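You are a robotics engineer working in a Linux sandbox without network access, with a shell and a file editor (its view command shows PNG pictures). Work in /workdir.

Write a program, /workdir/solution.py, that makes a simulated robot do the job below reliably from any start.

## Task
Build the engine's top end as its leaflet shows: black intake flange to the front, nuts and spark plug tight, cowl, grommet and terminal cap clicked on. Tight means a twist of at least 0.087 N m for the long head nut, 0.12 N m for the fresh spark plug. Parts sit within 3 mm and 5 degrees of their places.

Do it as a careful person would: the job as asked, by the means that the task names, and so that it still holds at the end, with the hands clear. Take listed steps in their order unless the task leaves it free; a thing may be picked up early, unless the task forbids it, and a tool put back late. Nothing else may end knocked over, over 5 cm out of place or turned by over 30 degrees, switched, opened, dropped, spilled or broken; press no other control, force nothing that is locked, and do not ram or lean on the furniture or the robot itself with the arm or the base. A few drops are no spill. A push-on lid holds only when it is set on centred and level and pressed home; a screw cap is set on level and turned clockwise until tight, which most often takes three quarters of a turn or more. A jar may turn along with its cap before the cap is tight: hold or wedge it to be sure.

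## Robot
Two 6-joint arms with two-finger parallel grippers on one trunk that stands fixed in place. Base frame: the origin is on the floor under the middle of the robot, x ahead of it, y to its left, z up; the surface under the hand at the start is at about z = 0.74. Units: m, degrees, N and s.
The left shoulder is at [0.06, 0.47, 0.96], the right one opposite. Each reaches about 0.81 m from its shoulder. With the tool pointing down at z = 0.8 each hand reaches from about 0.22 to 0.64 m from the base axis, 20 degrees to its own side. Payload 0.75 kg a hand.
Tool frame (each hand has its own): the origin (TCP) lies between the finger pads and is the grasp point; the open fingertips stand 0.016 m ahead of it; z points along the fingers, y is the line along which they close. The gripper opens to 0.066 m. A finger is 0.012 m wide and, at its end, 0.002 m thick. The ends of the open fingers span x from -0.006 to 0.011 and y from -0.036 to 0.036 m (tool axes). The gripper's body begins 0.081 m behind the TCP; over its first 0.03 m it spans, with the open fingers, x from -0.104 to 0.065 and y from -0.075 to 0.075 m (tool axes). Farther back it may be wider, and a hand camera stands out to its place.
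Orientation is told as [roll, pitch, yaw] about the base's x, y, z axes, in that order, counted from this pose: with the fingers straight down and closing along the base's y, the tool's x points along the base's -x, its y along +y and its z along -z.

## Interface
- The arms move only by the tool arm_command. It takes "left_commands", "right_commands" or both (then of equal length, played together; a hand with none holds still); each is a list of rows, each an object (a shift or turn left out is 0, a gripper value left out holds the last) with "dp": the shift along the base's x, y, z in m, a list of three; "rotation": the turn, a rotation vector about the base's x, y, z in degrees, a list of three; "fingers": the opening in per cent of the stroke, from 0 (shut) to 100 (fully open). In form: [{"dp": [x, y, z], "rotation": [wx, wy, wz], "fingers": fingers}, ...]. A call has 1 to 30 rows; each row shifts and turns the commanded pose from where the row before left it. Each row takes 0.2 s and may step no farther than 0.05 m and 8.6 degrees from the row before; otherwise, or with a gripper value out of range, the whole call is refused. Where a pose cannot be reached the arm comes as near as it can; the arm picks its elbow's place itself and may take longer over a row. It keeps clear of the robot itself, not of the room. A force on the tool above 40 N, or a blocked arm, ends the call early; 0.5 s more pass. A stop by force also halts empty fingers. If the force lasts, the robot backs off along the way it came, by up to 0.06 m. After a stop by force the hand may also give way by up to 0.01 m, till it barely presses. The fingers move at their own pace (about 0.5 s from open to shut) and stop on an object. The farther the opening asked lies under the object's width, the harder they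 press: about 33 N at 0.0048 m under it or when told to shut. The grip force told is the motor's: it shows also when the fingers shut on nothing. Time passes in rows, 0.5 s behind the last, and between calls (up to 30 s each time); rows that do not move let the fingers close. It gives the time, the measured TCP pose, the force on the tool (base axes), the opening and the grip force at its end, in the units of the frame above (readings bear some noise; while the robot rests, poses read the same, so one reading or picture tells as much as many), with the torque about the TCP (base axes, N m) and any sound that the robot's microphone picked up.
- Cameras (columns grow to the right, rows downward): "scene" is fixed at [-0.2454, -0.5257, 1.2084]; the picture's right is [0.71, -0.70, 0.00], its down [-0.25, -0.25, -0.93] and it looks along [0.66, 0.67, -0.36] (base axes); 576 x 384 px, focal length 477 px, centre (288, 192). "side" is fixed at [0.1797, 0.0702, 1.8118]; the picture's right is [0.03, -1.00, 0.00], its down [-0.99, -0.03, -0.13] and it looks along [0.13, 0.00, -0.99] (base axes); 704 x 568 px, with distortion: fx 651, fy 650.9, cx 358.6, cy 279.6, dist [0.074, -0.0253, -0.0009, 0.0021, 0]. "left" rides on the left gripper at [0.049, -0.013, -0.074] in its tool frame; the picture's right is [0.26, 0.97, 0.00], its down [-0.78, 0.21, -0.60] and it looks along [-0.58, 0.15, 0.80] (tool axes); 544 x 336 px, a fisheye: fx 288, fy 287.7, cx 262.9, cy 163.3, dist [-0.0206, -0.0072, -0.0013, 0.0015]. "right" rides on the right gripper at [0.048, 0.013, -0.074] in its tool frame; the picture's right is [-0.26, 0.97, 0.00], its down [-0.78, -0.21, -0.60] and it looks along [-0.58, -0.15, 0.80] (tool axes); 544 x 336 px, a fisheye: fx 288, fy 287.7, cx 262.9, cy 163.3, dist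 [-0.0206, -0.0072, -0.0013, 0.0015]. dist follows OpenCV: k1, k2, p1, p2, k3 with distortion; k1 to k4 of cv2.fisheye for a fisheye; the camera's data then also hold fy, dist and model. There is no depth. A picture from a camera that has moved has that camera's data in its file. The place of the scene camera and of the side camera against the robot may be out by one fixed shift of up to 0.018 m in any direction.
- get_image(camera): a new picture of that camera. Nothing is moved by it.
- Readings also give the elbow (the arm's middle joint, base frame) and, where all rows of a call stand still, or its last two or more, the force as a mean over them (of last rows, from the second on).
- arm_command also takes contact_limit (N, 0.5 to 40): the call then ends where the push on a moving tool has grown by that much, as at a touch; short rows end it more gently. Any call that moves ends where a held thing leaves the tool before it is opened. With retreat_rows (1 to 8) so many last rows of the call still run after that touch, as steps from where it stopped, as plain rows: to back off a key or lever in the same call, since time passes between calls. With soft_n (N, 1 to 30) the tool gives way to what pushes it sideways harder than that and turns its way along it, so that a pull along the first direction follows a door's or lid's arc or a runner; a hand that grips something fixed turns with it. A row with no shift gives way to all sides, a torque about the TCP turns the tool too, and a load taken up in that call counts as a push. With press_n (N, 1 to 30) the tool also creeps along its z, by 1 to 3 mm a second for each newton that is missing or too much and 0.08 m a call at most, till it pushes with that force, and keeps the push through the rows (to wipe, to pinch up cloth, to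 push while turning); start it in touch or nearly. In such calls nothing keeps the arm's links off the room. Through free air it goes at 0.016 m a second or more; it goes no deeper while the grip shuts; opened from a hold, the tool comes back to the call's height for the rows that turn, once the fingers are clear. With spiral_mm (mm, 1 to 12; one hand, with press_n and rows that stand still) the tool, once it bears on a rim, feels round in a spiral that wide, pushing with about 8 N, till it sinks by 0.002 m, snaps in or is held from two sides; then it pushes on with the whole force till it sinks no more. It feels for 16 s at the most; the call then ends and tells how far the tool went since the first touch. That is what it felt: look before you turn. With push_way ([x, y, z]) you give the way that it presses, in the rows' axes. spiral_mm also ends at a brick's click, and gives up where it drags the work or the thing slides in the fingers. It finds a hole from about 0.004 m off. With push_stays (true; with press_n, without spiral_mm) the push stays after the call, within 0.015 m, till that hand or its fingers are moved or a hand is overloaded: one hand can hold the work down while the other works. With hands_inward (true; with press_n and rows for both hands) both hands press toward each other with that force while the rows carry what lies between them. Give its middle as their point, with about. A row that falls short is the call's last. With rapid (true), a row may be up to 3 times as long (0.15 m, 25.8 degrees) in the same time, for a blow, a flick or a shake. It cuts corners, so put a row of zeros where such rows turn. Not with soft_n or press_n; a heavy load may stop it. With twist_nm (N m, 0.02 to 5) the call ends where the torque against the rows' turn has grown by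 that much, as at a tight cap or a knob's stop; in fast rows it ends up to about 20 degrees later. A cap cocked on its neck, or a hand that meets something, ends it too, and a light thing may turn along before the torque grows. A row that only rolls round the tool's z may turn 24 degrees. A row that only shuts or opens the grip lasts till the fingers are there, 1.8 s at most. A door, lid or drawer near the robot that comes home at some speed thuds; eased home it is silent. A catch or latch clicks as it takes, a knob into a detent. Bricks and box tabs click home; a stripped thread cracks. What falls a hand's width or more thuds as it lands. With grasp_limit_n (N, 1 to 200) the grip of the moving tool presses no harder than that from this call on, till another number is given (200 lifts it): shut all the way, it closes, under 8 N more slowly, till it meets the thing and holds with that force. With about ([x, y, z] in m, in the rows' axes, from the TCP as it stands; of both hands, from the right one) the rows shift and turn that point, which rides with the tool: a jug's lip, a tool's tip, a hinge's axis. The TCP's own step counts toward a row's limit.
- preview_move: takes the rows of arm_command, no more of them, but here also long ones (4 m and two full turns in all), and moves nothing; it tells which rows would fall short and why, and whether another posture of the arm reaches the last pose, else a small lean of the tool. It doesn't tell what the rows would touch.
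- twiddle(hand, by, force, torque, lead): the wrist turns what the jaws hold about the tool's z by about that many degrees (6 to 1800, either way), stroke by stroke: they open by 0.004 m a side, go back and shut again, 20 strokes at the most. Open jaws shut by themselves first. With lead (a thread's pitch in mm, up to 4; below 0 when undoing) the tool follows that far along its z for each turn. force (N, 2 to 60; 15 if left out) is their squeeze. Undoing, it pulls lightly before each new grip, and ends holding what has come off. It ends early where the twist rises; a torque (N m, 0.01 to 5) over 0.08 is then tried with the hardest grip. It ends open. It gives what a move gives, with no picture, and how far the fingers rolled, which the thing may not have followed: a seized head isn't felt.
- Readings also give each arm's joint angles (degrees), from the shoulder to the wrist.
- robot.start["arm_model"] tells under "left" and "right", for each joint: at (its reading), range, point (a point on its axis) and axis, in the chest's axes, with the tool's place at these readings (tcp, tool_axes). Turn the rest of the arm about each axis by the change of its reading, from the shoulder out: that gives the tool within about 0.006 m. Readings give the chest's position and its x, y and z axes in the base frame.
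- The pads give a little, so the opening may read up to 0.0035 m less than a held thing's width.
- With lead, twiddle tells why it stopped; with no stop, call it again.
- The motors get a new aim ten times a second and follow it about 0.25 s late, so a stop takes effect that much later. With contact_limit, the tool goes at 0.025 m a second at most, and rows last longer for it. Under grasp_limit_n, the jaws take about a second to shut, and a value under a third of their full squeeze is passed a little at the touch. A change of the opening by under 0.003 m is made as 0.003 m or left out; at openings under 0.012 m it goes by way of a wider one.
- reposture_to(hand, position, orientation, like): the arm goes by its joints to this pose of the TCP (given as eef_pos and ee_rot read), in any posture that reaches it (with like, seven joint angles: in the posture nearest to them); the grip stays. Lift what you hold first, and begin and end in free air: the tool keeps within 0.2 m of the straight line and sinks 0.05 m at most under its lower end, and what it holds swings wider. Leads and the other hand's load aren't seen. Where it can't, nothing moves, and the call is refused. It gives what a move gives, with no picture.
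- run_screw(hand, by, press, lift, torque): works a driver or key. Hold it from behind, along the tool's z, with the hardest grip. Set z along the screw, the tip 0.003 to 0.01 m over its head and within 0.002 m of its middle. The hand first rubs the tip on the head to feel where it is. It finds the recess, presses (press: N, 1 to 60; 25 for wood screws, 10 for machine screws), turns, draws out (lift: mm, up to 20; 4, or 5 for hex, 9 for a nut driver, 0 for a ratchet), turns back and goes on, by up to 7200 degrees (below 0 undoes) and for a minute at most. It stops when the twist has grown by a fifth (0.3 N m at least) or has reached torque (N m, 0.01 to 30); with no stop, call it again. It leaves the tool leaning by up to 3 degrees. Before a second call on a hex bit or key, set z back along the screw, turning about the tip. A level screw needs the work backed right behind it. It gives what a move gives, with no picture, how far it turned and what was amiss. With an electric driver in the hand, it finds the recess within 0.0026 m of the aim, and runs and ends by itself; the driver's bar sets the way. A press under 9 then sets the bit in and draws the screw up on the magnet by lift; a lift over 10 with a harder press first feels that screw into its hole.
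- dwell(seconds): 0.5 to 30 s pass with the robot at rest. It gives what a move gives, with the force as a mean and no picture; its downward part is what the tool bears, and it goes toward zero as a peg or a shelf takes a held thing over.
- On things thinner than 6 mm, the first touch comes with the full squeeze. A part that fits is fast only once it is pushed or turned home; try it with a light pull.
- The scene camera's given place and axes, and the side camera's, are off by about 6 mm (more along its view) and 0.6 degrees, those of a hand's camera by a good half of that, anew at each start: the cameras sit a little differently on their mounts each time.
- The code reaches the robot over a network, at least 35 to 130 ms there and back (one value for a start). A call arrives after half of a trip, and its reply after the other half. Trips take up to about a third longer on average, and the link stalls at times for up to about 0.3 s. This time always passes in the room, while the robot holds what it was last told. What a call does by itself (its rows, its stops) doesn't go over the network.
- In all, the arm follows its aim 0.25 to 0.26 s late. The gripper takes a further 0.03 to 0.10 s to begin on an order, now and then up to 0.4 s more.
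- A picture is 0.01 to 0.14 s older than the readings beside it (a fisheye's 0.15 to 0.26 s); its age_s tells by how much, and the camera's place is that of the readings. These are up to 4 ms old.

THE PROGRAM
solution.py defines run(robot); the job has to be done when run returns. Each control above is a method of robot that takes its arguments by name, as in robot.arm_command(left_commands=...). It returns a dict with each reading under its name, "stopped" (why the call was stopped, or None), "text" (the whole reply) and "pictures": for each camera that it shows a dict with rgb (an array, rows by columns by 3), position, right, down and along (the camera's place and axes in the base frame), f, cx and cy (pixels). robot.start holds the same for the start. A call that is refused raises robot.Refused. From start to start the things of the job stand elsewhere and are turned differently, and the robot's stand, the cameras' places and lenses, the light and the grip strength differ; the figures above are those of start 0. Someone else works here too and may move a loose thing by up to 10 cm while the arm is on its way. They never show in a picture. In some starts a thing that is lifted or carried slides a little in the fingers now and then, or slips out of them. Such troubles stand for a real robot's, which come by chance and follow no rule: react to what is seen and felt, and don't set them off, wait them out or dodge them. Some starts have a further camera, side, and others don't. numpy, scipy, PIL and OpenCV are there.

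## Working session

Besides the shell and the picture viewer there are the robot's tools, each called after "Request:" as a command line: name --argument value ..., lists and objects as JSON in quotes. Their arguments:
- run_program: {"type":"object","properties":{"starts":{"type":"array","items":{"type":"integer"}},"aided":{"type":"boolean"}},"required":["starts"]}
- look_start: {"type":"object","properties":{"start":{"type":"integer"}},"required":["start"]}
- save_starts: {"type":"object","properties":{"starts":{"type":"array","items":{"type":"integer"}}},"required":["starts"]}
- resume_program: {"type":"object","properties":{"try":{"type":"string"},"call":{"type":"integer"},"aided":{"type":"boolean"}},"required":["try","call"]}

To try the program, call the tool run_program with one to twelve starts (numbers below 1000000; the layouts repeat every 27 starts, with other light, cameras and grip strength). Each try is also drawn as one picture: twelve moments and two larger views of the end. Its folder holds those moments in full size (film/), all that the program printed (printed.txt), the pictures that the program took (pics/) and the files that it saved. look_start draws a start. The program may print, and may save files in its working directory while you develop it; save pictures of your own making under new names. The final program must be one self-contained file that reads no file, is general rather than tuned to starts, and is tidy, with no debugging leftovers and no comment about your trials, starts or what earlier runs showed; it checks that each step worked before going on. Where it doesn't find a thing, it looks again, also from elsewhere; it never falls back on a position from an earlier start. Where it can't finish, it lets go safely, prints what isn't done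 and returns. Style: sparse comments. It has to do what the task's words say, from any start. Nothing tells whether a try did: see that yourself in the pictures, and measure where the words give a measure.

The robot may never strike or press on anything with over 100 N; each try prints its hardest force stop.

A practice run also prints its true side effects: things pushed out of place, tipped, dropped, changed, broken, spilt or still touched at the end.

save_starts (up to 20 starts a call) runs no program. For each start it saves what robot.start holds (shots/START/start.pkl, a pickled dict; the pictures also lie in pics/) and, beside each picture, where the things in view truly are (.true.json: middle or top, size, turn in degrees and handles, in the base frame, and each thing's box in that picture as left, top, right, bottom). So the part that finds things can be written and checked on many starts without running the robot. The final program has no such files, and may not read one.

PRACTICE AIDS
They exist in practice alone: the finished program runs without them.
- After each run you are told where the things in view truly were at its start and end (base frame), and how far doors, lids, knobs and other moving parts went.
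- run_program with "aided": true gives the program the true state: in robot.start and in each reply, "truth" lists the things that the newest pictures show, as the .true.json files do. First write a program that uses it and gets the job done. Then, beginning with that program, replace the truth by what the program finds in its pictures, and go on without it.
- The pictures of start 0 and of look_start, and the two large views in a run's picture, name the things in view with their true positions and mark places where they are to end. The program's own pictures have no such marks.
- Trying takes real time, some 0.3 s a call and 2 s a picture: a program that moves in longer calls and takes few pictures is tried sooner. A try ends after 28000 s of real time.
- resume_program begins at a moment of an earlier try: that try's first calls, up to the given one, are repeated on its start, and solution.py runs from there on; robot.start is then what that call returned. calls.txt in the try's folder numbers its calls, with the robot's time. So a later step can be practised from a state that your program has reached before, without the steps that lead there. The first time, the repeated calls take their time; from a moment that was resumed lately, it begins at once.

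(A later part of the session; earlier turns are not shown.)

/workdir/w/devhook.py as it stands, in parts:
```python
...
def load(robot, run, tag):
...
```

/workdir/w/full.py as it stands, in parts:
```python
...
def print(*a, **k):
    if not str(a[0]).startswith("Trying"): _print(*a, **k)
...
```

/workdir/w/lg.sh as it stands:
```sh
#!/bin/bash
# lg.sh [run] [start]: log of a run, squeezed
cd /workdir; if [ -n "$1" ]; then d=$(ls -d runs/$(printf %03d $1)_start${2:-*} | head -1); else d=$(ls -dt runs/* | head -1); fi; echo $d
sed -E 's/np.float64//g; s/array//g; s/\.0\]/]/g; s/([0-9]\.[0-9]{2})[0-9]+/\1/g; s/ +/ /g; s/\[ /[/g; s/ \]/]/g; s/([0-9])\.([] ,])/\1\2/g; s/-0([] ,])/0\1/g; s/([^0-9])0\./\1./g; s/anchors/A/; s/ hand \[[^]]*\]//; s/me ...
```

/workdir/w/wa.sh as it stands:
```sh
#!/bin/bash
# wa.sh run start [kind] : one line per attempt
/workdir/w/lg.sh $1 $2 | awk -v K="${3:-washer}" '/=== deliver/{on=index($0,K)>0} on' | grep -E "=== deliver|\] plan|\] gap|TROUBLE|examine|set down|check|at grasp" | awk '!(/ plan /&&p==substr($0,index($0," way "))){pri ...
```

Request:
run_program --starts '[504,505,506,507,508,509,512,515,530,520,522,510]' --aided true

```text
start 504: the program ran to its end; ended at 2980 s after 2004 calls; force stops 0; side effects: none; picture: runs/059_start504/film.png
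truly, at the start (base frame, m): base gasket middle [0.354, 0.244, 0.756], turned -82.0 degrees; cylinder barrel middle [0.398, -0.03, 0.764], turned 33.0 degrees; copper head gasket middle [0.359, 0.157, 0.756], turned -89.0 degrees; cylinder head middle [0.559, 0.223, 0.754], turned 85.0 degrees; head washer middle [0.328, -0.179, 0.756], turned -89.0 degrees; head washer middle [0.335, -0.223, 0.756], turned -90.0 degrees; head washer middle [0.336, -0.267, 0.756], turned -88.0 degrees; head washer middle [0.335, -0.311, 0.756], turned -90.0 degrees; long head nut middle [0.448, -0.122, 0.748], turned -94.0 degrees; long head nut middle [0.411, -0.225, 0.745], turned 99.0 degrees; long head nut middle [0.493, -0.138, 0.748], turned -129.0 degrees; long head nut middle [0.424, -0.32, 0.748], turned -68.0 degrees; fresh spark plug middle [0.465, -0.17, 0.767], turned -90.0 degrees; red cowl middle [0.512, -0.269, 0.761], turned -148.0 degrees; cowl grommet middle [0.604, -0.12, 0.747], turned 66.0 degrees; terminal cap middle [0.54, -0.134, 0.749], turned 175.0 degrees
truly, at the end (base frame, m): base gasket middle [0.489, -0.02, 0.823], turned 90.0 degrees; cylinder barrel middle [0.486, -0.02, 0.848], turned -90.0 degrees; copper head gasket middle [0.489, -0.02, 0.872], turned 90.0 degrees; cylinder head middle [0.49, -0.02, 0.887], turned 89.0 degrees; head washer middle [0.47, -0.04, 0.887], turned -47.0 degrees; head washer middle [0.51, -0.04, 0.887], turned -1.0 degrees; head washer middle [0.47, 0.0, 0.887], turned 92.0 degrees; head washer middle [0.509, 0.0, 0.887], turned 149.0 degrees; long head nut middle [0.47, 0.0, 0.896], turned -1.0 degrees; long head nut middle [0.51, -0.04, 0.896], turned -125.0 degrees; long head nut middle [0.47, -0.04,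 0.896], turned -58.0 degrees; long head nut middle [0.51, 0.0, 0.896], turned 120.0 degrees; fresh spark plug middle [0.49, -0.02, 0.915], turned -75.0 degrees; red cowl middle [0.49, -0.02, 0.898], turned -90.0 degrees; cowl grommet middle [0.49, -0.02, 0.921], turned 52.0 degrees; terminal cap middle [0.49, -0.02, 0.938], turned -177.0 degrees
done 16 t=2980 real 4890 cpu 149

start 505: the program ran to its end; ended at 2969 s after 2002 calls; force stops 0; side effects: none; picture: runs/059_start505/film.png
truly, at the start (base frame, m): base gasket middle [0.355, 0.3, 0.756], turned -90.0 degrees; cylinder barrel middle [0.541, 0.163, 0.764], turned -130.0 degrees; copper head gasket middle [0.355, 0.21, 0.756], turned -90.0 degrees; cylinder head middle [0.474, 0.263, 0.754], turned -71.0 degrees; head washer middle [0.335, -0.129, 0.756], turned -90.0 degrees; head washer middle [0.331, -0.161, 0.747], turned -90.0 degrees; head washer middle [0.335, -0.217, 0.756], turned -90.0 degrees; head washer middle [0.335, -0.261, 0.756], turned -90.0 degrees; long head nut middle [0.416, -0.145, 0.748], turned -100.0 degrees; long head nut middle [0.432, -0.061, 0.748], turned -66.0 degrees; long head nut middle [0.278, -0.113, 0.748], turned -68.0 degrees; long head nut middle [0.394, -0.213, 0.748], turned -57.0 degrees; fresh spark plug middle [0.465, -0.12, 0.767], turned -90.0 degrees; red cowl middle [0.475, -0.247, 0.761], turned -102.0 degrees; cowl grommet middle [0.538, -0.134, 0.747], turned -65.0 degrees; terminal cap middle [0.569, -0.252, 0.756], turned -57.0 degrees
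truly, at the end (base frame, m): base gasket middle [0.489, 0.03, 0.823], turned -90.0 degrees; cylinder barrel middle [0.487, 0.03, 0.848], turned -91.0 degrees; copper head gasket middle [0.49, 0.029, 0.872], turned -90.0 degrees; cylinder head middle [0.49, 0.03, 0.887], turned -90.0 degrees; head washer middle [0.47, 0.05, 0.887], turned -92.0 degrees; head washer middle [0.509, 0.01, 0.887], turned 89.0 degrees; head washer middle [0.469, 0.01, 0.887], turned 157.0 degrees; head washer middle [0.51, 0.05, 0.887], turned -47.0 degrees; long head nut middle [0.47, 0.01, 0.896], turned 5.0 degrees; long head nut middle [0.47, 0.05, 0.896], turned 31.0 degrees; long head nut middle [0.51, 0.05, 0.896], turned 127.0 degrees; fresh spark plug middle [0.49, 0.03, 0.915], turned -15.0 degrees; red cowl middle [0.49, 0.03, 0.898], turned 90.0 degrees; cowl grommet middle [0.49, 0.03, 0.921], turned 11.0 degrees; terminal cap middle [0.49, 0.03, 0.938], turned 6.0 degrees; wound line spool middle [0.35, 0.495, 0.759], turned -90.0 degrees
done 16 t=2969 real 4832 cpu 176

start 506: the program ran to its end; ended at 3069 s after 1914 calls; force stops 0; side effects: none; picture: runs/059_start506/film.png
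truly, at the start (base frame, m): base gasket middle [0.405, 0.3, 0.756], turned -90.0 degrees; cylinder barrel middle [0.63, 0.172, 0.764], turned -150.0 degrees; copper head gasket middle [0.405, 0.21, 0.756], turned -90.0 degrees; cylinder head middle [0.524, 0.195, 0.754], turned -81.0 degrees; head washer middle [0.385, -0.129, 0.756], turned -90.0 degrees; head washer middle [0.385, -0.173, 0.756], turned -90.0 degrees; head washer middle [0.386, -0.204, 0.747], turned -80.0 degrees; head washer middle [0.385, -0.261, 0.756], turned -90.0 degrees; long head nut middle [0.496, -0.064, 0.745], turned -139.0 degrees; long head nut middle [0.425, -0.186, 0.745], turned 119.0 degrees; long head nut middle [0.436, -0.151, 0.748], turned -64.0 degrees; long head nut middle [0.351, -0.162, 0.748], turned -89.0 degrees; fresh spark plug middle [0.515, -0.12, 0.767], turned -90.0 degrees; red cowl middle [0.509, -0.191, 0.761], turned -108.0 degrees; cowl grommet middle [0.671, -0.139, 0.747], turned -96.0 degrees; terminal cap middle [0.583, -0.148, 0.756], turned -60.0 degrees
truly, at the end (base frame, m): base gasket middle [0.541, 0.03, 0.823], turned 90.0 degrees; cylinder barrel middle [0.537, 0.03, 0.848], turned -90.0 degrees; copper head gasket middle [0.541, 0.03, 0.872], turned 90.0 degrees; cylinder head middle [0.539, 0.03, 0.887], turned -90.0 degrees; head washer middle [0.56, 0.051, 0.887], turned -44.0 degrees; head washer middle [0.52, 0.051, 0.887], turned -60.0 degrees; head washer middle [0.56, 0.01, 0.887], turned -109.0 degrees; long head nut middle [0.56, 0.01, 0.896], turned -151.0 degrees; long head nut middle [0.52, 0.05, 0.896], turned -119.0 degrees; long head nut middle [0.56, 0.05, 0.896], turned 64.0 degrees; long head nut middle [0.52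, 0.01, 0.896], turned 66.0 degrees; fresh spark plug middle [0.539, 0.03, 0.915], turned -76.0 degrees; red cowl middle [0.539, 0.03, 0.898], turned -91.0 degrees; cowl grommet middle [0.539, 0.03, 0.921], turned -84.0 degrees; terminal cap middle [0.539, 0.03, 0.938], turned -3.0 degrees; wound line spool middle [0.4, 0.495, 0.759], turned -90.0 degrees
done 16 t=3069 real 5703 cpu 220

start 507: the program ran to its end; ended at 2889 s after 1850 calls; force stops 0; side effects: none; picture: runs/059_start507/film.png
truly, at the start (base frame, m): base gasket middle [0.302, 0.305, 0.756], turned -82.0 degrees; cylinder barrel middle [0.503, 0.145, 0.764], turned -128.0 degrees; copper head gasket middle [0.308, 0.208, 0.756], turned -89.0 degrees; cylinder head middle [0.477, 0.34, 0.754], turned 137.0 degrees; head washer middle [0.285, -0.129, 0.756], turned -90.0 degrees; head washer middle [0.285, -0.182, 0.751], turned -94.0 degrees; head washer middle [0.285, -0.217, 0.756], turned -90.0 degrees; head washer middle [0.285, -0.261, 0.756], turned -90.0 degrees; long head nut middle [0.479, -0.101, 0.748], turned -83.0 degrees; long head nut middle [0.347, -0.149, 0.748], turned -104.0 degrees; long head nut middle [0.243, -0.171, 0.745], turned -80.0 degrees; long head nut middle [0.232, -0.135, 0.748], turned -63.0 degrees; fresh spark plug middle [0.415, -0.12, 0.767], turned -90.0 degrees; red cowl middle [0.44, -0.25, 0.761], turned -92.0 degrees; cowl grommet middle [0.565, -0.116, 0.747], turned -82.0 degrees; terminal cap middle [0.504, -0.214, 0.756], turned -97.0 degrees
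truly, at the end (base frame, m): base gasket middle [0.44, 0.029, 0.823], turned -90.0 degrees; cylinder barrel middle [0.437, 0.029, 0.848], turned -90.0 degrees; cylinder head middle [0.44, 0.03, 0.887], turned 90.0 degrees; head washer middle [0.42, 0.05, 0.887], turned 102.0 degrees; head washer middle [0.459, 0.01, 0.887], turned 100.0 degrees; head washer middle [0.42, 0.01, 0.887], turned -47.0 degrees; head washer middle [0.46, 0.05, 0.887], turned 133.0 degrees; long head nut middle [0.42, 0.01, 0.896], turned 5.0 degrees; long head nut middle [0.46, 0.05, 0.896], turned 69.0 degrees; long head nut middle [0.46, 0.01, 0.896], turned -11.0 degrees; long head nut middle [0.42, 0.05, 0.896], turned -118.0 degrees; fresh spark plug middle [0.44, 0.03, 0.915], turned -135.0 degrees; red cowl middle [0.44, 0.03, 0.898], turned -91.0 degrees; cowl grommet middle [0.44, 0.03, 0.921], turned -64.0 degrees; terminal cap middle [0.44, 0.03, 0.938], turned -63.0 degrees; wound line spool middle [0.3, 0.495, 0.759], turned -90.0 degrees
done 16 t=2889 real 4699 cpu 145

start 508: the program ran to its end; ended at 2977 s after 1965 calls; force stops 0; side effects: none; picture: runs/059_start508/film.png
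truly, at the start (base frame, m): base gasket middle [0.354, 0.252, 0.756], turned -90.0 degrees; cylinder barrel middle [0.404, -0.078, 0.764], turned 86.0 degrees; copper head gasket middle [0.355, 0.16, 0.756], turned -90.0 degrees; cylinder head middle [0.533, 0.304, 0.754], turned 23.0 degrees; head washer middle [0.335, -0.179, 0.756], turned -90.0 degrees; head washer middle [0.339, -0.237, 0.747], turned -88.0 degrees; head washer middle [0.335, -0.267, 0.756], turned -90.0 degrees; head washer middle [0.335, -0.311, 0.756], turned -90.0 degrees; long head nut middle [0.464, -0.115, 0.748], turned -68.0 degrees; long head nut middle [0.377, -0.208, 0.745], turned -97.0 degrees; long head nut middle [0.278, -0.184, 0.748], turned -83.0 degrees; long head nut middle [0.378, -0.288, 0.748], turned -62.0 degrees; fresh spark plug middle [0.465, -0.17, 0.767], turned -90.0 degrees; red cowl middle [0.461, -0.268, 0.761], turned -100.0 degrees; cowl grommet middle [0.566, -0.197, 0.747], turned -118.0 degrees; terminal cap middle [0.695, -0.232, 0.756], turned -57.0 degrees
truly, at the end (base frame, m): base gasket middle [0.49, -0.02, 0.823], turned 90.0 degrees; cylinder barrel middle [0.486, -0.02, 0.848], turned -90.0 degrees; copper head gasket middle [0.49, -0.02, 0.872], turned 89.0 degrees; cylinder head middle [0.49, -0.02, 0.887], turned -91.0 degrees; head washer middle [0.47, -0.04, 0.887], turned -47.0 degrees; head washer middle [0.51, -0.04, 0.887], turned -69.0 degrees; head washer middle [0.51, 0.0, 0.887], turned 135.0 degrees; head washer middle [0.47, 0.0, 0.887], turned 88.0 degrees; long head nut middle [0.47, 0.0, 0.896], turned -58.0 degrees; long head nut middle [0.51, -0.04, 0.896], turned -102.0 degrees; long head nut middle [0.47, -0.04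, 0.896], turned -112.0 degrees; long head nut middle [0.51, 0.0, 0.896], turned 124.0 degrees; fresh spark plug middle [0.49, -0.02, 0.915], turned -75.0 degrees; red cowl middle [0.49, -0.02, 0.898], turned 88.0 degrees; cowl grommet middle [0.49, -0.02, 0.921], turned -102.0 degrees; terminal cap middle [0.49, -0.02, 0.938], turned -16.0 degrees
done 16 t=2976 real 4822 cpu 168

start 509: the program ran to its end; ended at 3056 s after 1944 calls; force stops 0; side effects: none; picture: runs/059_start509/film.png
truly, at the start (base frame, m): base gasket middle [0.305, 0.25, 0.756], turned -90.0 degrees; cylinder barrel middle [0.409, 0.104, 0.764], turned 36.0 degrees; copper head gasket middle [0.309, 0.157, 0.756], turned -91.0 degrees; cylinder head middle [0.528, 0.293, 0.754], turned -57.0 degrees; head washer middle [0.285, -0.179, 0.756], turned -90.0 degrees; head washer middle [0.285, -0.223, 0.756], turned -90.0 degrees; head washer middle [0.285, -0.28, 0.747], turned -95.0 degrees; head washer middle [0.285, -0.311, 0.756], turned -90.0 degrees; long head nut middle [0.472, -0.169, 0.748], turned -67.0 degrees; long head nut middle [0.257, -0.132, 0.745], turned 119.0 degrees; long head nut middle [0.451, -0.33, 0.748], turned -88.0 degrees; long head nut middle [0.231, -0.199, 0.748], turned -54.0 degrees; fresh spark plug middle [0.415, -0.17, 0.767], turned -90.0 degrees; red cowl middle [0.426, -0.251, 0.761], turned -103.0 degrees; cowl grommet middle [0.56, -0.196, 0.747], turned -79.0 degrees; terminal cap middle [0.508, -0.258, 0.749], turned 171.0 degrees
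truly, at the end (base frame, m): base gasket middle [0.439, -0.02, 0.823], turned -90.0 degrees; cylinder barrel middle [0.437, -0.019, 0.848], turned -91.0 degrees; copper head gasket middle [0.44, -0.02, 0.872], turned 179.0 degrees; cylinder head middle [0.44, -0.02, 0.887], turned -91.0 degrees; head washer middle [0.42, 0.0, 0.887], turned 14.0 degrees; head washer middle [0.42, -0.04, 0.887], turned -47.0 degrees; head washer middle [0.46, -0.04, 0.887], turned 155.0 degrees; head washer middle [0.46, 0.0, 0.887], turned 129.0 degrees; long head nut middle [0.46, 0.0, 0.896], turned 2.0 degrees; long head nut middle [0.46, -0.04, 0.896], turned -20.0 degrees; long head nut middle [0.42, -0.04, 0.896], turned 2.0 degrees; long head nut middle [0.42, 0.0, 0.896], turned -118.0 degrees; fresh spark plug middle [0.44, -0.02, 0.915], turned -75.0 degrees; red cowl middle [0.44, -0.02, 0.898], turned -91.0 degrees; cowl grommet middle [0.44, -0.02, 0.921], turned -43.0 degrees; terminal cap middle [0.44, -0.02, 0.938], turned 151.0 degrees
done 16 t=3056 real 5272 cpu 178

start 512: the program ran to its end; ended at 2971 s after 1984 calls; force stops 0; side effects: none; picture: runs/059_start512/film.png
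truly, at the start (base frame, m): base gasket middle [0.305, 0.35, 0.756], turned -90.0 degrees; cylinder barrel middle [0.43, 0.187, 0.764], turned 55.0 degrees; copper head gasket middle [0.305, 0.26, 0.756], turned -90.0 degrees; cylinder head middle [0.401, 0.383, 0.754], turned 115.0 degrees; head washer middle [0.285, -0.079, 0.756], turned -90.0 degrees; head washer middle [0.285, -0.123, 0.756], turned -90.0 degrees; head washer middle [0.281, -0.179, 0.747], turned -89.0 degrees; head washer middle [0.285, -0.211, 0.756], turned -90.0 degrees; long head nut middle [0.366, -0.082, 0.748], turned -99.0 degrees; long head nut middle [0.393, -0.017, 0.748], turned -67.0 degrees; long head nut middle [0.325, -0.152, 0.748], turned -84.0 degrees; long head nut middle [0.246, -0.205, 0.748], turned -106.0 degrees; fresh spark plug middle [0.415, -0.07, 0.767], turned -90.0 degrees; red cowl middle [0.423, -0.191, 0.761], turned -71.0 degrees; cowl grommet middle [0.58, -0.074, 0.747], turned -18.0 degrees; terminal cap middle [0.5, -0.13, 0.749], turned 76.0 degrees
truly, at the end (base frame, m): base gasket middle [0.44, 0.08, 0.823], turned -90.0 degrees; cylinder barrel middle [0.436, 0.08, 0.848], turned -91.0 degrees; copper head gasket middle [0.439, 0.081, 0.872], turned -90.0 degrees; cylinder head middle [0.44, 0.08, 0.887], turned 90.0 degrees; head washer middle [0.42, 0.06, 0.887], turned 149.0 degrees; head washer middle [0.42, 0.1, 0.887], turned 96.0 degrees; head washer middle [0.46, 0.06, 0.887], turned -24.0 degrees; long head nut middle [0.46, 0.06, 0.896], turned -87.0 degrees; long head nut middle [0.42, 0.1, 0.896], turned -127.0 degrees; long head nut middle [0.46, 0.1, 0.896], turned -26.0 degrees; long head nut middle [0.42, 0.06, 0.896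], turned -155.0 degrees; fresh spark plug middle [0.44, 0.08, 0.915], turned -121.0 degrees; red cowl middle [0.44, 0.08, 0.898], turned 90.0 degrees; cowl grommet middle [0.44, 0.08, 0.921], turned -4.0 degrees; terminal cap middle [0.44, 0.08, 0.938], turned -164.0 degrees; valve seat middle [0.39, -0.394, 0.744], turned -90.0 degrees
done 16 t=2971 real 4591 cpu 177

start 515: the program ran to its end; ended at 3603 s after 2489 calls; force stops 0; side effects: none; picture: runs/059_start515/film.png
truly, at the start (base frame, m): base gasket middle [0.41, 0.241, 0.755], turned -93.0 degrees; cylinder barrel middle [0.63, 0.108, 0.764], turned -116.0 degrees; copper head gasket middle [0.403, 0.161, 0.756], turned -89.0 degrees; cylinder head middle [0.549, 0.26, 0.754], turned -14.0 degrees; head washer middle [0.385, -0.179, 0.756], turned -90.0 degrees; head washer middle [0.385, -0.223, 0.756], turned -90.0 degrees; head washer middle [0.388, -0.255, 0.747], turned -95.0 degrees; head washer middle [0.385, -0.311, 0.756], turned -90.0 degrees; long head nut middle [0.476, -0.105, 0.745], turned -70.0 degrees; long head nut middle [0.558, -0.128, 0.745], turned 104.0 degrees; long head nut middle [0.441, -0.159, 0.748], turned -113.0 degrees; long head nut middle [0.531, -0.322, 0.745], turned -89.0 degrees; fresh spark plug middle [0.515, -0.17, 0.767], turned -90.0 degrees; red cowl middle [0.506, -0.248, 0.761], turned -81.0 degrees; cowl grommet middle [0.596, -0.185, 0.747], turned 154.0 degrees; terminal cap middle [0.66, -0.203, 0.749], turned 107.0 degrees
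truly, at the end (base frame, m): base gasket middle [0.539, -0.02, 0.823], turned -90.0 degrees; cylinder barrel middle [0.537, -0.02, 0.848], turned -90.0 degrees; copper head gasket middle [0.541, -0.02, 0.872], turned -90.0 degrees; cylinder head middle [0.539, -0.021, 0.887], turned -90.0 degrees; head washer middle [0.56, 0.0, 0.887], turned 135.0 degrees; head washer middle [0.52, 0.0, 0.887], turned 82.0 degrees; head washer middle [0.56, -0.04, 0.888], turned -113.0 degrees; head washer middle [0.519, -0.04, 0.887], turned 164.0 degrees; long head nut middle [0.52, -0.04, 0.896], turned -172.0 degrees; long head nut middle [0.52, 0.0, 0.896], turned -117.0 degrees; long head nut middle [0.56, 0.0, 0.896], turned 7.0 degrees; long head nut middle [0.531, -0.322, 0.745], turned -89.0 degrees; fresh spark plug middle [0.539, -0.021, 0.915], turned -15.0 degrees; red cowl middle [0.539, -0.021, 0.898], turned -90.0 degrees; cowl grommet middle [0.539, -0.021, 0.921], turned 169.0 degrees; terminal cap middle [0.539, -0.021, 0.938], turned -27.0 degrees
done 15 t=3603 real 5384 cpu 255

start 530: the program ran to its end; ended at 3319 s after 2088 calls; force stops 0; side effects: none; picture: runs/059_start530/film.png
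truly, at the start (base frame, m): base gasket middle [0.455, 0.3, 0.756], turned -90.0 degrees; cylinder barrel middle [0.676, 0.21, 0.764], turned 133.0 degrees; copper head gasket middle [0.455, 0.21, 0.756], turned -90.0 degrees; cylinder head middle [0.563, 0.303, 0.754], turned -26.0 degrees; head washer middle [0.435, -0.129, 0.756], turned -90.0 degrees; head washer middle [0.434, -0.161, 0.747], turned -101.0 degrees; head washer middle [0.435, -0.217, 0.756], turned -90.0 degrees; head washer middle [0.435, -0.261, 0.756], turned -90.0 degrees; long head nut middle [0.585, -0.073, 0.745], turned 118.0 degrees; long head nut middle [0.397, -0.123, 0.748], turned -95.0 degrees; long head nut middle [0.476, -0.128, 0.748], turned -77.0 degrees; long head nut middle [0.514, -0.207, 0.748], turned -115.0 degrees; fresh spark plug middle [0.555, -0.149, 0.749], turned 162.0 degrees; red cowl middle [0.608, -0.246, 0.761], turned -75.0 degrees; cowl grommet middle [0.641, -0.148, 0.747], turned -88.0 degrees; terminal cap middle [0.681, -0.199, 0.749], turned 169.0 degrees
truly, at the end (base frame, m): base gasket middle [0.59, 0.03, 0.823], turned -90.0 degrees; cylinder barrel middle [0.586, 0.03, 0.848], turned -89.0 degrees; copper head gasket middle [0.59, 0.03, 0.872], turned -90.0 degrees; cylinder head middle [0.59, 0.029, 0.887], turned -90.0 degrees; head washer middle [0.61, 0.05, 0.887], turned -42.0 degrees; head washer middle [0.61, 0.01, 0.887], turned -143.0 degrees; head washer middle [0.57, 0.011, 0.887], turned -41.0 degrees; head washer middle [0.57, 0.05, 0.887], turned -61.0 degrees; long head nut middle [0.61, 0.01, 0.896], turned 133.0 degrees; long head nut middle [0.57, 0.01, 0.896], turned 9.0 degrees; long head nut middle [0.57, 0.05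, 0.896], turned 3.0 degrees; long head nut middle [0.61, 0.05, 0.896], turned -84.0 degrees; fresh spark plug middle [0.59, 0.029, 0.915], turned -166.0 degrees; red cowl middle [0.5, -0.067, 0.761], turned -102.0 degrees; cowl grommet middle [0.641, -0.148, 0.747], turned -88.0 degrees; terminal cap middle [0.681, -0.199, 0.749], turned 169.0 degrees
done 13 t=3319 real 7618 cpu 271

start 520: the program ran to its end; ended at 3042 s after 1999 calls; force stops 0; side effects: none; picture: runs/059_start520/film.png
truly, at the start (base frame, m): base gasket middle [0.403, 0.196, 0.756], turned -94.0 degrees; cylinder barrel middle [0.596, 0.061, 0.764], turned -140.0 degrees; copper head gasket middle [0.405, 0.11, 0.756], turned -90.0 degrees; cylinder head middle [0.55, 0.219, 0.754], turned 139.0 degrees; head washer middle [0.385, -0.229, 0.756], turned -90.0 degrees; head washer middle [0.382, -0.287, 0.747], turned -90.0 degrees; head washer middle [0.383, -0.326, 0.752], turned -89.0 degrees; head washer middle [0.385, -0.361, 0.756], turned -90.0 degrees; long head nut middle [0.449, -0.215, 0.745], turned -132.0 degrees; long head nut middle [0.344, -0.21, 0.748], turned -87.0 degrees; long head nut middle [0.439, -0.288, 0.748], turned -110.0 degrees; long head nut middle [0.477, -0.258, 0.748], turned -95.0 degrees; fresh spark plug middle [0.515, -0.22, 0.767], turned -90.0 degrees; red cowl middle [0.544, -0.314, 0.761], turned 2.0 degrees; cowl grommet middle [0.631, -0.183, 0.747], turned -55.0 degrees; terminal cap middle [0.672, -0.286, 0.756], turned -55.0 degrees
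truly, at the end (base frame, m): base gasket middle [0.54, -0.07, 0.823], turned -90.0 degrees; cylinder barrel middle [0.537, -0.07, 0.848], turned -90.0 degrees; copper head gasket middle [0.541, -0.069, 0.872], turned -90.0 degrees; cylinder head middle [0.54, -0.07, 0.887], turned 89.0 degrees; head washer middle [0.52, -0.089, 0.887], turned -47.0 degrees; head washer middle [0.52, -0.049, 0.887], turned 177.0 degrees; head washer middle [0.56, -0.09, 0.887], turned -15.0 degrees; head washer middle [0.56, -0.049, 0.887], turned 149.0 degrees; long head nut middle [0.56, -0.09, 0.896], turned -85.0 degrees; long head nut middle [0.56, -0.05, 0.896], turned 65.0 degrees; long head nut middle [0.52, -0.09, 0.896], turned 7.0 degrees; long head nut middle [0.52, -0.05, 0.896], turned -57.0 degrees; fresh spark plug middle [0.54, -0.07, 0.915], turned -15.0 degrees; red cowl middle [0.54, -0.07, 0.898], turned 89.0 degrees; cowl grommet middle [0.54, -0.07, 0.921], turned -40.0 degrees; terminal cap middle [0.54, -0.07, 0.938], turned -23.0 degrees
done 16 t=3042 real 5057 cpu 189

start 522: the program ran to its end; ended at 3155 s after 2060 calls; force stops 0; side effects: none; picture: runs/059_start522/film.png
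truly, at the start (base frame, m): base gasket middle [0.355, 0.2, 0.756], turned -90.0 degrees; cylinder barrel middle [0.446, 0.143, 0.764], turned -70.0 degrees; copper head gasket middle [0.356, 0.113, 0.756], turned -86.0 degrees; cylinder head middle [0.331, 0.292, 0.754], turned 174.0 degrees; head washer middle [0.335, -0.229, 0.756], turned -90.0 degrees; head washer middle [0.335, -0.273, 0.756], turned -90.0 degrees; head washer middle [0.332, -0.328, 0.75], turned -95.0 degrees; head washer middle [0.335, -0.361, 0.756], turned -90.0 degrees; long head nut middle [0.476, -0.169, 0.748], turned -101.0 degrees; long head nut middle [0.28, -0.235, 0.748], turned -67.0 degrees; long head nut middle [0.286, -0.276, 0.745], turned -169.0 degrees; long head nut middle [0.446, -0.276, 0.745], turned -167.0 degrees; fresh spark plug middle [0.465, -0.22, 0.767], turned -90.0 degrees; red cowl middle [0.485, -0.354, 0.761], turned -86.0 degrees; cowl grommet middle [0.579, -0.167, 0.747], turned -58.0 degrees; terminal cap middle [0.704, -0.268, 0.749], turned 40.0 degrees
truly, at the end (base frame, m): base gasket middle [0.49, -0.07, 0.823], turned -90.0 degrees; cylinder barrel middle [0.486, -0.07, 0.848], turned -90.0 degrees; copper head gasket middle [0.49, -0.07, 0.872], turned -91.0 degrees; cylinder head middle [0.49, -0.07, 0.887], turned 90.0 degrees; head washer middle [0.47, -0.09, 0.887], turned -47.0 degrees; head washer middle [0.51, -0.05, 0.887], turned 134.0 degrees; head washer middle [0.51, -0.09, 0.887], turned -84.0 degrees; head washer middle [0.47, -0.05, 0.887], turned -9.0 degrees; long head nut middle [0.47, -0.09, 0.896], turned -56.0 degrees; long head nut middle [0.51, -0.05, 0.896], turned -112.0 degrees; long head nut middle [0.51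, -0.09, 0.896], turned -134.0 degrees; long head nut middle [0.47, -0.05, 0.896], turned -103.0 degrees; fresh spark plug middle [0.49, -0.07, 0.915], turned -76.0 degrees; red cowl middle [0.49, -0.07, 0.898], turned -90.0 degrees; cowl grommet middle [0.49, -0.07, 0.921], turned -72.0 degrees; terminal cap middle [0.49, -0.07, 0.938], turned -156.0 degrees
done 16 t=3155 real 5069 cpu 198

start 510: the program ran to its end; ended at 3331 s after 2056 calls; force stops 0; side effects: none; picture: runs/059_start510/film.png
truly, at the start (base frame, m): base gasket middle [0.357, 0.403, 0.756], turned -87.0 degrees; cylinder barrel middle [0.549, 0.266, 0.764], turned 98.0 degrees; copper head gasket middle [0.355, 0.31, 0.756], turned -90.0 degrees; cylinder head middle [0.515, 0.39, 0.754], turned 28.0 degrees; head washer middle [0.329, -0.029, 0.756], turned -88.0 degrees; head washer middle [0.34, -0.082, 0.751], turned -93.0 degrees; head washer middle [0.338, -0.129, 0.747], turned -91.0 degrees; head washer middle [0.335, -0.161, 0.756], turned -90.0 degrees; long head nut middle [0.409, -0.007, 0.745], turned -77.0 degrees; long head nut middle [0.506, 0.022, 0.748], turned -103.0 degrees; long head nut middle [0.291, -0.101, 0.748], turned -124.0 degrees; long head nut middle [0.379, -0.153, 0.748], turned -120.0 degrees; fresh spark plug middle [0.465, -0.02, 0.767], turned -90.0 degrees; red cowl middle [0.457, -0.148, 0.761], turned -84.0 degrees; cowl grommet middle [0.604, -0.005, 0.747], turned -92.0 degrees; terminal cap middle [0.533, -0.021, 0.749], turned 173.0 degrees
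truly, at the end (base frame, m): base gasket middle [0.49, 0.13, 0.823], turned -90.0 degrees; cylinder barrel middle [0.487, 0.13, 0.848], turned -90.0 degrees; copper head gasket middle [0.49, 0.13, 0.872], turned 179.0 degrees; cylinder head middle [0.49, 0.13, 0.887], turned -91.0 degrees; head washer middle [0.47, 0.111, 0.887], turned -59.0 degrees; head washer middle [0.51, 0.11, 0.887], turned -49.0 degrees; head washer middle [0.47, 0.15, 0.887], turned -47.0 degrees; head washer middle [0.51, 0.15, 0.887], turned 21.0 degrees; long head nut middle [0.51, 0.11, 0.896], turned -144.0 degrees; long head nut middle [0.47, 0.11, 0.896], turned -25.0 degrees; long head nut middle [0.51, 0.15, 0.896], turned 39.0 degrees; fresh spark plug middle [0.49, 0.13, 0.915], turned -45.0 degrees; red cowl middle [0.49, 0.13, 0.898], turned -90.0 degrees; cowl grommet middle [0.49, 0.13, 0.921], turned -92.0 degrees; terminal cap middle [0.49, 0.13, 0.938], turned -101.0 degrees; valve seat middle [0.44, -0.396, 0.744], turned -90.0 degrees
done 16 t=3331 real 5015 cpu 284
```

```bash
cd /workdir; python w/sm.py 59 | cut -c1-220; w/wa.sh 59 515 nut 330; grep -h "BUG" runs/059*/log.txt | head
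```

```text
504(18): 0 1+ 2 3 4 5 6h 7 8 9 10 11 12 13 14<slipped from fingers@1799>+ 15
505(19): 0 1 2 3 4 5hh 6 7+ 8 9 10 11 12 13h 14<slipped from fingers@1770>+<no longer where@1800>+h 15
506(20): 0 1 2 3 4 5 6 7+<seems to have@687>+ 8 9 10 11+ 12 13 14 15
507(21): 0 1 2 3 4 5 6 7 8 9 10 11 12 13 14 15
508(22): 0 1+ 2 3 4 5 6 7+ 8 9 10 11 12 13 14 15
509(23): 0 1h 2 3 4 5 6 7+ 8 9 10 11 12 13hh 14<fingers missed@1758>+ 15
510(24): 0 1 2 3 4++ 5 6+ 7+ 8 9 10+ 11 12 13 14<seems to have@1873>+ 15
512(26): 0 1 2 3 4 5 6r 7+ 8<fingers missed@751>+<no longer where@760>+ 9 10 11 12 13 14 15
515(2): 0 1+ 2 3 4 5<has turned in@607>+ 6 7+ 8 9<right arm cannot@1022>+ 10+ 11<no longer where@1521>+<no longer where@1658>+<no longer where@1684>+<no longer where@1715>+<no longer where@1860>+<no longer where@1997>+<n
520(7): 0+ 1+ 2 3 4 5 6+ 7 8 9 10 11 12 13h 14 15
522(9): 0 1 2 3 4 5 6<has turned in@604>+ 7rr<has turned in@710>++ 8 9 10 11 12 13hhh 14 15+
530(17): 0 1+ 2 3 4hhrrrrrrrrrhhhhh<does not go@630>+ 5h 6<seems to have@777>+ 7+ 8+ 9 10 11+ 12<fingers missed@1796>+<no longer where@1805>++ 13+<slipped from fingers@2073>

#8@820|165 right 22 pick 20 way 31 tilt 48 ; ex .82 l1 TRUE[-99 -139 8] err[-.8 -.5 -.1] yaw -1 tilt 0; gap 9.2 33.1 miss [.8 .9 -.2]; SEAT .76; SEAT .78; 
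#9@999|179 right 100 pick 59 way 62 tilt 48 ; ex .72 l89 TRUE[-64 -85 5] err[-.7 -.5 -.2] yaw -26 tilt 90; gap 10.6 33.3 miss [.6 -.1 .1]; !arm cannot reach that far ; SET; 
#9@1034|182 right 10 pick 9 way 27 tilt 24 ; ex .79 l1 TRUE[-101 -184 8] err[-.8 -.7 0] yaw 1 tilt 0; gap 9.2 32.6 miss [.4 1.2 .4]; SEAT .76; SEAT .84; 
#10@1205|196 right 159 pick 104 way 79 tilt 54 stage [-103 -184 0]; ex .74 l90 TRUE[18 -108 5] err[-.2 -.1 -.4] yaw -25 tilt 90; right 167 pick 100 way 80 tilt 60 stage [-103 -184 0]; gap 9.2 33.4 miss [.5 .6 1]; SET; 
#10@1252|200 right 15 pick 14 way 29 tilt 36 ; ex .78 l0 TRUE[-104 -183 8] err[0 -.6 -.3] yaw -1 tilt 180; gap 9.2 33.5 miss [.6 .2 -.3]; SEAT .73; SEAT .77; 
#11@1421|214 right 74 pick 72 way 78 tilt 48 ; examine nut right [] TRUE[-20 20 156] err[-153.6 17 -151.2] yaw -13 tilt 180; !is no longer where it was ; 
#11@1521|236 left 249 pick 235 way 79 tilt 54 ; examine nut left [] TRUE[-20 20 156] err[-127.6 128.6 -145] yaw -5 tilt 180; !is no longer where it was ; 
#11@1658|265 left 78 pick 64 way 79 tilt 54 ; examine nut left [] TRUE[-20 20 156] err[-139.8 11.1 -150.9] yaw 24 tilt 180; !is no longer where it was ; 
#11@1684|271 left 75 pick 70 way 78 tilt 48 ; examine nut left [] TRUE[-20 20 156] err[-179.1 94.9 -150.9] yaw -16 tilt 180; !is no longer where it was ; 
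#11@1715|277 right 80 pick 78 way 78 tilt 48 ; examine nut right [] TRUE[-20 20 156] err[-153.6 17.1 -151.7] yaw -11 tilt 180; !is no longer where it was ; 
#11@1860|309 left 33 pick 29 way 78 tilt 48 ; examine nut left [] TRUE[-20 20 156] err[-129.2 168.9 -137] yaw -3 tilt 180; !is no longer where it was ; 
#11@1997|338 right 128 pick 108 way 62 tilt 48 ; examine nut right [] TRUE[-20 20 156] err[-140 4.9 -151.4] yaw 26 tilt 180; !is no longer where it was ; 
#11@2025|344 left 94 pick 81 way 79 tilt 54 ; examine nut left [] TRUE[-20 20 156] err[-179 95.6 -150.9] yaw -20 tilt 180; !is no longer where it was ; 
```

```bash
cd /workdir; for s in 509 510; do w/lg.sh 59 $s | grep -i "copper" | cut -c1-190; done; grep -h "examine copper" runs/05[5-9]*/log.txt | grep -o "yaw [-0-9]*" | sort | uniq -c; grep -n "COPPER" w/src_057/*.py | cut -c1-170; python - <<'E'
import json,glob
f=glob.glob('/workdir/shots/0/pics/*.true.json')+glob.glob('/workdir/shots/0/*.true.json')
seen=set()
for x in f:
    d=json.load(open(x)); d=d if isinstance(d,list) else d.get('things',d)
    for t in d:
        if 'gasket' in t['name'] and t['name'] not in seen: seen.add(t['name']); print(t)
E
```

```text
[192|46] found copper gasket [((.93), ([-131, 178, 16]), 0)]
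[351|80] === deliver 2 copper gasket t=442 real 709
[351|80] plan copper gasket left cost 9 direct 9 pick 7 way 34 w 54 end 1 tilt 18 
[362|82] examine copper gasket left [((.97), ([-.12, -.04, .24]), 1)] TRUE[-131 177 16] err[-.2 .8 -.2] yaw -90 tilt 0
[362|82] plan copper gasket left cost 10 direct 10 pick 7 way 34 w 54 end 1 tilt 18 
[410|93] check copper gasket .70 [.4 -.8 .9] lean .7 yaw -180 TRUE[0 -1 132] err[.4 .2 .8] yaw -90 tilt 0
[188|45] found copper gasket [((.95), ([-135, 180, 15]), 1)]
[328|78] === deliver 2 copper gasket t=418 real 674
[328|78] plan copper gasket left cost 2 direct 2 pick 1 way 10 w 54 end 1 tilt 0 
[339|80] examine copper gasket left [((.97), ([.04, -.07, .37]), 1)] TRUE[-135 180 16] err[.1 .3 -.3] yaw 90 tilt 0
[339|80] plan copper gasket left cost 2 direct 2 pick 1 way 31 w 54 end 1 tilt 0 
[388|91] check copper gasket .67 [.2 0 .7] lean .2 yaw -180 TRUE[0 0 132] err[.2 0 .6] yaw -90 tilt 0
     18 yaw -0
     15 yaw -90
     17 yaw 0
      1 yaw 1
      1 yaw 10
      1 yaw 2
     18 yaw 90
w/src_057/c_parts.py:128:COPPER_GASKET = Kind(
w/src_057/c_parts.py:183:KINDS = BARREL, COWL, BASE_GASKET, COPPER_GASKET, HEAD, GROMMET, RAILS, RACK, BLOCK, CAP, PLUG, NUT, WASHER
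w/src_057/c_parts.py:186:SHARES_GROUND = {RAILS: (BASE_GASKET, COPPER_GASKET), BASE_GASKET: (RAILS,), COPPER_GASKET: (RAILS,), PLUG: (BLOCK,), WASHER: (RACK, RAILS)}
w/src_057/c_parts.py:234:            Seat(COPPER_GASKET, DECK + 49.5, [(STUD_TOP, 149)], drop=10),
w/src_057/k_plan.py:75:            if kind is COPPER_GASKET:
{'name': 'base gasket', 'centre': [0.305, 0.3, 0.756], 'size': [0.06, 0.056, 0.002], 'yaw': -90.0, 'tilt': 0, 'foot_top_z': [0.755, 0.756], 'box': [196, 261, 235, 296]}
{'name': 'copper head gasket', 'centre': [0.304, 0.21, 0.756], 'size': [0.054, 0.054, 0.001], 'yaw': -88.0, 'tilt': 0, 'foot_top_z': [0.755, 0.756], 'box': [254, 263, 287, 297]}
```

```bash
cd /workdir; cat w/dev.py | head -60; cat w/u4.py; w/lg.sh 59 515 | grep -E "found nut" | cut -c1-200; ls runs/059_start515/*.state | head -3; python - <<'E'
import pickle,glob,numpy as np
out=[]
for f in sorted(glob.glob('/workdir/runs/059_start515/v*.pkl')):
    d=pickle.load(open(f,'rb'))
    for t in d['truth']:
        if 'nut' in t['name'] and abs(t['centre'][1]+.322)<.005: out.append(int(f[-8:-4]))
print(out)
E
```

```text
import glob,pickle,sys,os,time
sys.path.insert(0,'/workdir/w')
for f in sorted(glob.glob('/workdir/w/src/[a-y]_*.py')): exec(compile(open(f).read(),f,'exec'))
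from mont import mont
np.set_printoptions(precision=2,suppress=True,linewidth=200)
def rpy_pose(p,rpy):
    T=np.eye(4); T[:3,:3]=Rotation.from_euler('xyz',rpy,degrees=True).as_matrix(); T=T@DOWN; T[:3,3]=np.array(p)*1e3; return T
def cam_pose(p):
    T=np.eye(4); T[:3,:3]=Rotation.from_matrix(np.c_[p['right'],p['down'],p['along']]).as_matrix(); T[:3,3]=np.array(p['position'])*1e3; return T
def old(run,i,start='*'):
    f=sorted(glob.glob('/workdir/runs/%03d_start%s/%02d_*.pkl'%(run,start,i)))[0]; r=pickle.load(open(f,'rb')); h=list(r['pictures'])[0]; p=r['pictures'][h]
    T=rpy_pose(r[h+'_eef_pos'],r[h+'_ee_rot']); v=View(p,T,inverse(T)@cam_pose(p),r[h+'_finger_gap']*1e3); v.r=r; v.h=h; v.read=T; v.p=p; v.name='%d_%d'%(run,i); return v
def drawv(v,bodies,size=500,blockers=(),pad=15,gamma=1.,box=None,dots=True):
    U=[];C=[]
    for b in bodies:
        e=v.outline(b,list(bodies)+list(blockers))
        if len(e):
            P,uv,n,_=v.across(b.pose,e); d,t=v.find_edges(uv,n,1.5); U.append(uv); C.append((t>.15)&(abs(d)<.8))
    if not U: U=[np.array([[0,0],[543,335.]])]; C=[np.zeros(2,bool)]
    uv=np.concatenate(U); ok=np.concatenate(C); c=uv if box is None else v.project(box)
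    x0,y0=np.clip(c.min(0)-pad,0,[500,290]).astype(int); x1,y1=np.clip(c.max(0)+pad,[x0+20,y0+20],[544,336]).astype(int)
    s=size/max(x1-x0,y1-y0); a=v.rgb[y0:y1,x0:x1,::-1]
    if gamma!=1: a=((a/255.)**gamma*255).astype(np.uint8)
    a=cv2.resize(a,None,fx=s,fy=s,interpolation=cv2.INTER_CUBIC)
    if dots:
      for p,k in zip(uv,ok): cv2.circle(a,tuple(int(x) for x in ((p-[x0,y0]+.5)*s-.5)*16),18,(0,255,0) if k else (255,0,255),-1,cv2.LINE_AA,4)
    return np.ascontiguousarray(a[::-1,::-1])
def fitshape(make,par,names,pairs,free,reaches=(4,3,2,2,1.5,1.5),blockers=lambda v:(),pri=3.):
    """pairs: (view, body); make(par,view)->Shape"""
    frames=list(free); nf=len(names); p0=dict(par)
    for reach in reaches:
        N=nf+6*len(frames); H=np.zeros((N,N)); g=np.zeros(N); cache={}; res=[]
        for v,b in pairs:
            key=v.gap if getattr(make,'gap',0) else 0
            if key not in cache:
                s0=make(par,v); D=[]
                for n in names:
                    for eps in (1e-3,-1e-3):
                        s1=make({**par,n:par[n]+eps},v)
                        if s1.edges.shape==s0.edges.shape and abs(s1.edges[:,:3]-s0.edges[:,:3]).max()<.3: break
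                    D.append((s1.edges[:,:3]-s0.edges[:,:3])/eps if s1.edges.shape==s0.edges.shape else 0*s0.edges[:,:3])
                s0.edges=np.c_[s0.edges,np.arange(len(s0.edges))]; cache[key]=s0,np.array(D).reshape(nf,len(s0.edges),3)
            s0,D=cache[key]; b.shape=s0; T=b.pose
            e=s0.edges[s0.facing(carry(inverse(T),v.eye))]; e=e[v.shows(v.project(carry(T,e[:,:3])))]
            for o in [b]+list(blockers(v)):
                k=inverse(o.pose); e=e[~o.shape.hides(carry(k@T,e[:,:3]),carry(k,v.eye))]
            if len(e)<4: continue
            P,uv,n,sl=v.across(T,e); d,t=v.find_edges(uv,n,reach); J=np.zeros((len(P),N)); i=e[:,-1].astype(int)
            J[:,:nf]=((D[:,i]@T[:3,:3].T)*sl).sum(2).T
            for k,f in enumerate(frames):
                sg=(f in b.chain())-(f in v.camera.chain())
                if sg:
                    A=f.parent.pose[:3,:3] if f.parent else np.eye(3); J[:,nf+6*k:nf+6*k+6]=sg*np.c_[np.radians(np.cross(P-f.pose[:3,3],sl))@A,sl@A]
            w=t/(1+(d/(.3*reach))**2)/(.4*reach)**2; c=np.flatnonzero(abs(J).sum(0)); H[np.ix_(c,c)]+=J[:,c].T@(J[:,c]*w[:,None]); g+=J.T@(w*d); res.append(abs(d[t>.3])); v.sup=np.mean((t>.15)&(abs(d)<.8))
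        pr=np.concatenate([np.full(nf,pri**-2.)]+[np.asarray(free[f][1],float)**-2 for f in frames]); dr=np.concatenate([[par[n]-p0[n] for n in names]]+[offset(f.local,free[f][0]) for f in frames])
        x=np.linalg.solve(H+np.diag(pr),g-pr*dr)
        for i,n in enumerate(names): par[n]+=x[i]
        for k,f in enumerate(frames): f.local=nudged(f.local,x[nf+6*k:nf+6*k+6])
    C=np.linalg.inv(H+np.diag(pr))
    print(' '.join('%s=%.2f(%.2f)'%(n,par[n],C[i,i]**.5) for i,n in enumerate(names)),'| med %.3f'%np.median(np.concatenate(res)),'sup %.2f'%np.mean([v.sup for v,b in pairs if hasattr(v,'sup')]))
exec(open('w/dev.py').read())
cv2.setNumThreads(1)
for s in map(int,sys.argv[1:]):
    b,V=survey(s); t=time.time(); truth=b.things; b.things=[]; log=lambda *a:None
    b.take_in(V,np.min([norm(GROUND - spot) for spot in b.WHOLE], 0) < 140); out=''
    for q in truth+[Part(RACK, shift(-155, -225)), Part(BLOCK, shift(-25, -150)), Part(RAILS, shift(-135, 225))]:
        c=[p for p in b.things if p.kind is q.kind]; p=min(c,key=lambda p:norm(q.middle-p.middle)) if c else None
        if p is None or norm(q.middle-p.middle)>3.5 or abs(min(lean(p.pose),180-lean(p.pose))-lean(q.pose))>15: out+=' | %s %s %s'%(q.kind.name,q.middle.round(),'none' if p is None else '%s lean %.0f/%.0f'%((p.middle-q.middle).round(),lean(p.pose),lean(q.pose)))
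    print(s,len(b.things),'%.0fs'%(time.time()-t),out,flush=True)
    #pickle.dump(([(p.kind.name,p.local) for p in b.things],b.unknown),open('/tmp/det%d.pkl'%s,'wb'))
[188|45] found nut [((.7), ([18, -108, 5]), 89), ((.7), ([-65, -85, 4]), 89), ((.56), ([-100, -139, 8]), 1)]
[1495|231] found nut []
[1510|234] found nut [((.48), ([-174, 37, 5]), 94)]
[1543|240] found nut []
[1617|257] found nut []
[1647|263] found nut [((.42), ([-148, 149, 11]), 89)]
[1675|269] found nut [((.43), ([-160, 31, 5]), 91)]
[1704|275] found nut [((.42), ([-199, 115, 5]), 90)]
[1732|281] found nut []
[1804|298] found nut []
[1834|304] found nut []
[1849|307] found nut [((.52), ([-174, 37, 4]), 96)]
[1882|313] found nut []
[1956|330] found nut []
[1986|336] found nut [((.52), ([-149, 189, 19]), 87)]
[2014|342] found nut [((.42), ([-160, 25, 5]), 92)]
[2047|348] found nut [((.44), ([-199, 116, 5]), 90)]
runs/059_start515/c1034.state
runs/059_start515/c1087.state
runs/059_start515/c1205.state
[0, 1, 2, 3, 4, 5, 6, 7, 8, 9, 10, 11, 12, 13, 14, 15, 16, 17, 18, 19, 20, 21, 22, 23, 24, 25, 26, 27, 28, 29, 30, 31, 32, 33, 34, 35, 36, 37, 38, 39, 40, 41, 42, 43, 44, 45, 46, 47, 48, 49, 50, 51, 52, 53, 54, 55, 56, 57, 58, 59, 60, 61, 62, 63, 64, 65, 66, 67, 68, 69, 70, 71, 72, 73, 74, 75, 76, 77, 78, 79, 80, 81, 82, 83, 84, 85, 86, 87, 88, 89, 90, 91, 92, 93, 94, 95, 96, 97, 98, 99, 100, 101, 102, 103, 104, 105, 106, 107, 108, 109, 110, 111, 112, 113, 114, 115, 116, 117, 118, 119, 120, 121, 122, 123, 124, 125, 126, 127, 128, 129, 130, 131, 132, 133, 134, 135, 136, 137, 138, 139, 140, 141, 142, 143, 144, 145, 146, 147, 148, 149, 150, 151, 152, 153, 154, 155, 156, 157, 158, 159, 160, 161, 162, 163, 164, 165, 166, 167, 168, 169, 170, 171, 172, 173, 174, 175, 176, 177, 178, 179, 180, 181, 182, 183, 184, 185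, 186, 187, 188, 189, 190, 191, 192, 193, 194, 195, 196, 197, 198, 199, 200, 201, 202, 203, 204, 205, 206, 207, 208, 209, 210, 211, 212, 213, 214, 215, 216, 217, 218, 219, 220, 221, 222, 223, 224, 225, 226, 227, 228, 229, 230, 231, 232, 233, 234, 235, 236, 237, 238, 239, 240, 241, 242, 243, 244, 245, 246, 247, 248, 249, 250, 251, 252, 253, 254, 255, 256, 257, 258, 259, 260, 261, 262, 263, 264, 265, 266, 267, 268, 269, 270, 271, 272, 273, 274, 275, 276, 277, 278, 279, 280, 281, 282, 283, 284, 285, 286, 287, 288, 289, 290, 291, 292, 293, 294, 295, 296, 297, 298, 299, 300, 301, 302, 303, 304, 305, 306, 307, 308, 309, 310, 311, 312, 313, 314, 315, 316, 317, 318, 319, 320, 321, 322, 323, 324, 325, 326, 327, 328, 329, 330, 331, 332, 333, 334, 335, 336, 337, 338, 339, 340, 341, 342, 343, 344, 345, 346, 347, 348, 349, 350, 351, 352, 353, 354, 355, 356, 357, 358, 359, 360, 361, 362, 363, 364, 365, 366, 367, 368, 369, 370, 371, 372, 373, 374, 375, 376, 377, 378, 379, 380, 381, 382, 383, 384, 385, 386, 387, 388, 389, 390, 391, 392, 393, 394, 395, 396, 397, 398, 399, 400, 401, 402, 403, 404, 405, 406, 407, 408]
```

```bash
cd /workdir; sed -n '61,200p' w/dev.py | grep -A9 -E "^def (offline|nv|crop|over|st)\(" | cut -c1-260
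```

```text
def nv(run,start,i):
    d='/workdir/runs/%03d_start%d/v%04d'%(run,start,i); r=pickle.load(open(d+'.pkl','rb')); p=dict(r['pic']); p['rgb']=cv2.imread(d+'.png')[:,:,::-1]
    v=View(p,r['hand'],r['mount'],r['gap']); v.r=r; v.q=r['q']; v.side=r['side']; v.n=i; return v
def crop(v,P,R,size=450,gamma=.75):
    c=v.project(np.array(P,float)); s=size/2/(R*288/norm(np.array(P)-v.eye))
    A=np.array([[-s,0,size/2+s*c[0]],[0,-s,size/2+s*c[1]]]); a=cv2.warpAffine(np.ascontiguousarray(v.rgb[:,:,::-1]),A,(size,size),flags=cv2.INTER_CUBIC)
    return ((a/255.)**gamma*255).astype(np.uint8),A
def over(v,P,R,bodies,size=450,gamma=.75):
    a,A=crop(v,P,R,size,gamma)
    for b in bodies:
        e=v.outline(b,bodies)
        if len(e):
            _,uv,n,_=v.across(b.pose,e); d,t=v.find_edges(uv,n,1.5)
            for p,k in zip(uv,(t>.15)&(abs(d)<.8)): cv2.circle(a,tuple(int(x) for x in (A@np.r_[p,1])*16),16,(0,255,0) if k else (255,0,255),-1,cv2.LINE_AA,4)
    return a
NAMED = dict(base=BASE_GASKET, barrel=BARREL, copper=COPPER_GASKET, head=HEAD, washer=WASHER, nut=NUT, plug=PLUG, cowl=COWL, grommet=GROMMET, cap=CAP)
def st(run,start,tag):
    S=pickle.load(open('/workdir/runs/%03d_start%d/%s.state'%(run,start,tag),'rb')); out=[]
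    for n,T,m,h in S['parts']:
        p=Part([k for k in KINDS if k.name==n][0],T); p.mounted=m; p.side=h; out.append(p)
    return out
class Fake:
    def __init__(s): s.start={}
    def put(s,side,q,gap=66.):
        T=shift(60,470 if side=='left' else -470,960)@links(q)[2]
        s.start.update({side+'_eef_pos':T[:3,3]/1e3,side+'_ee_rot':Rotation.from_matrix((T@DOWN)[:3,:3]).as_euler('xyz',degrees=True),side+'_finger_gap':gap/1e3,side+'_force':[0,0,0]})
def offline(run,start,tag):
    global START,ORIGIN,log,DEV
    src=open('/workdir/w/devhook.py').read(); DEV={}; START=start; log=lambda *a:print(*a)
    exec(src[src.index('LAY='):src.index('START =')],globals()); ORIGIN=np.array([440+LAY[start%27][0],30+LAY[start%27][1],740.])
    exec(src[src.index('NAMED = '):src.index('def shot(')],globals())
    f=Fake(); S=pickle.load(open('/workdir/runs/%03d_start%d/%s.state'%(run,start,tag),'rb'))
    for side,c in zip(('left','right'),S['arms']): f.put(side,c['command'])
    globals()['shot']=lambda *a,**k:None
    return load(f,run,tag)
SURV={s:(34 if s<=116 else 35 if s in(118,119,120,121,123,125) else 36) for s in range(108,135)}
```

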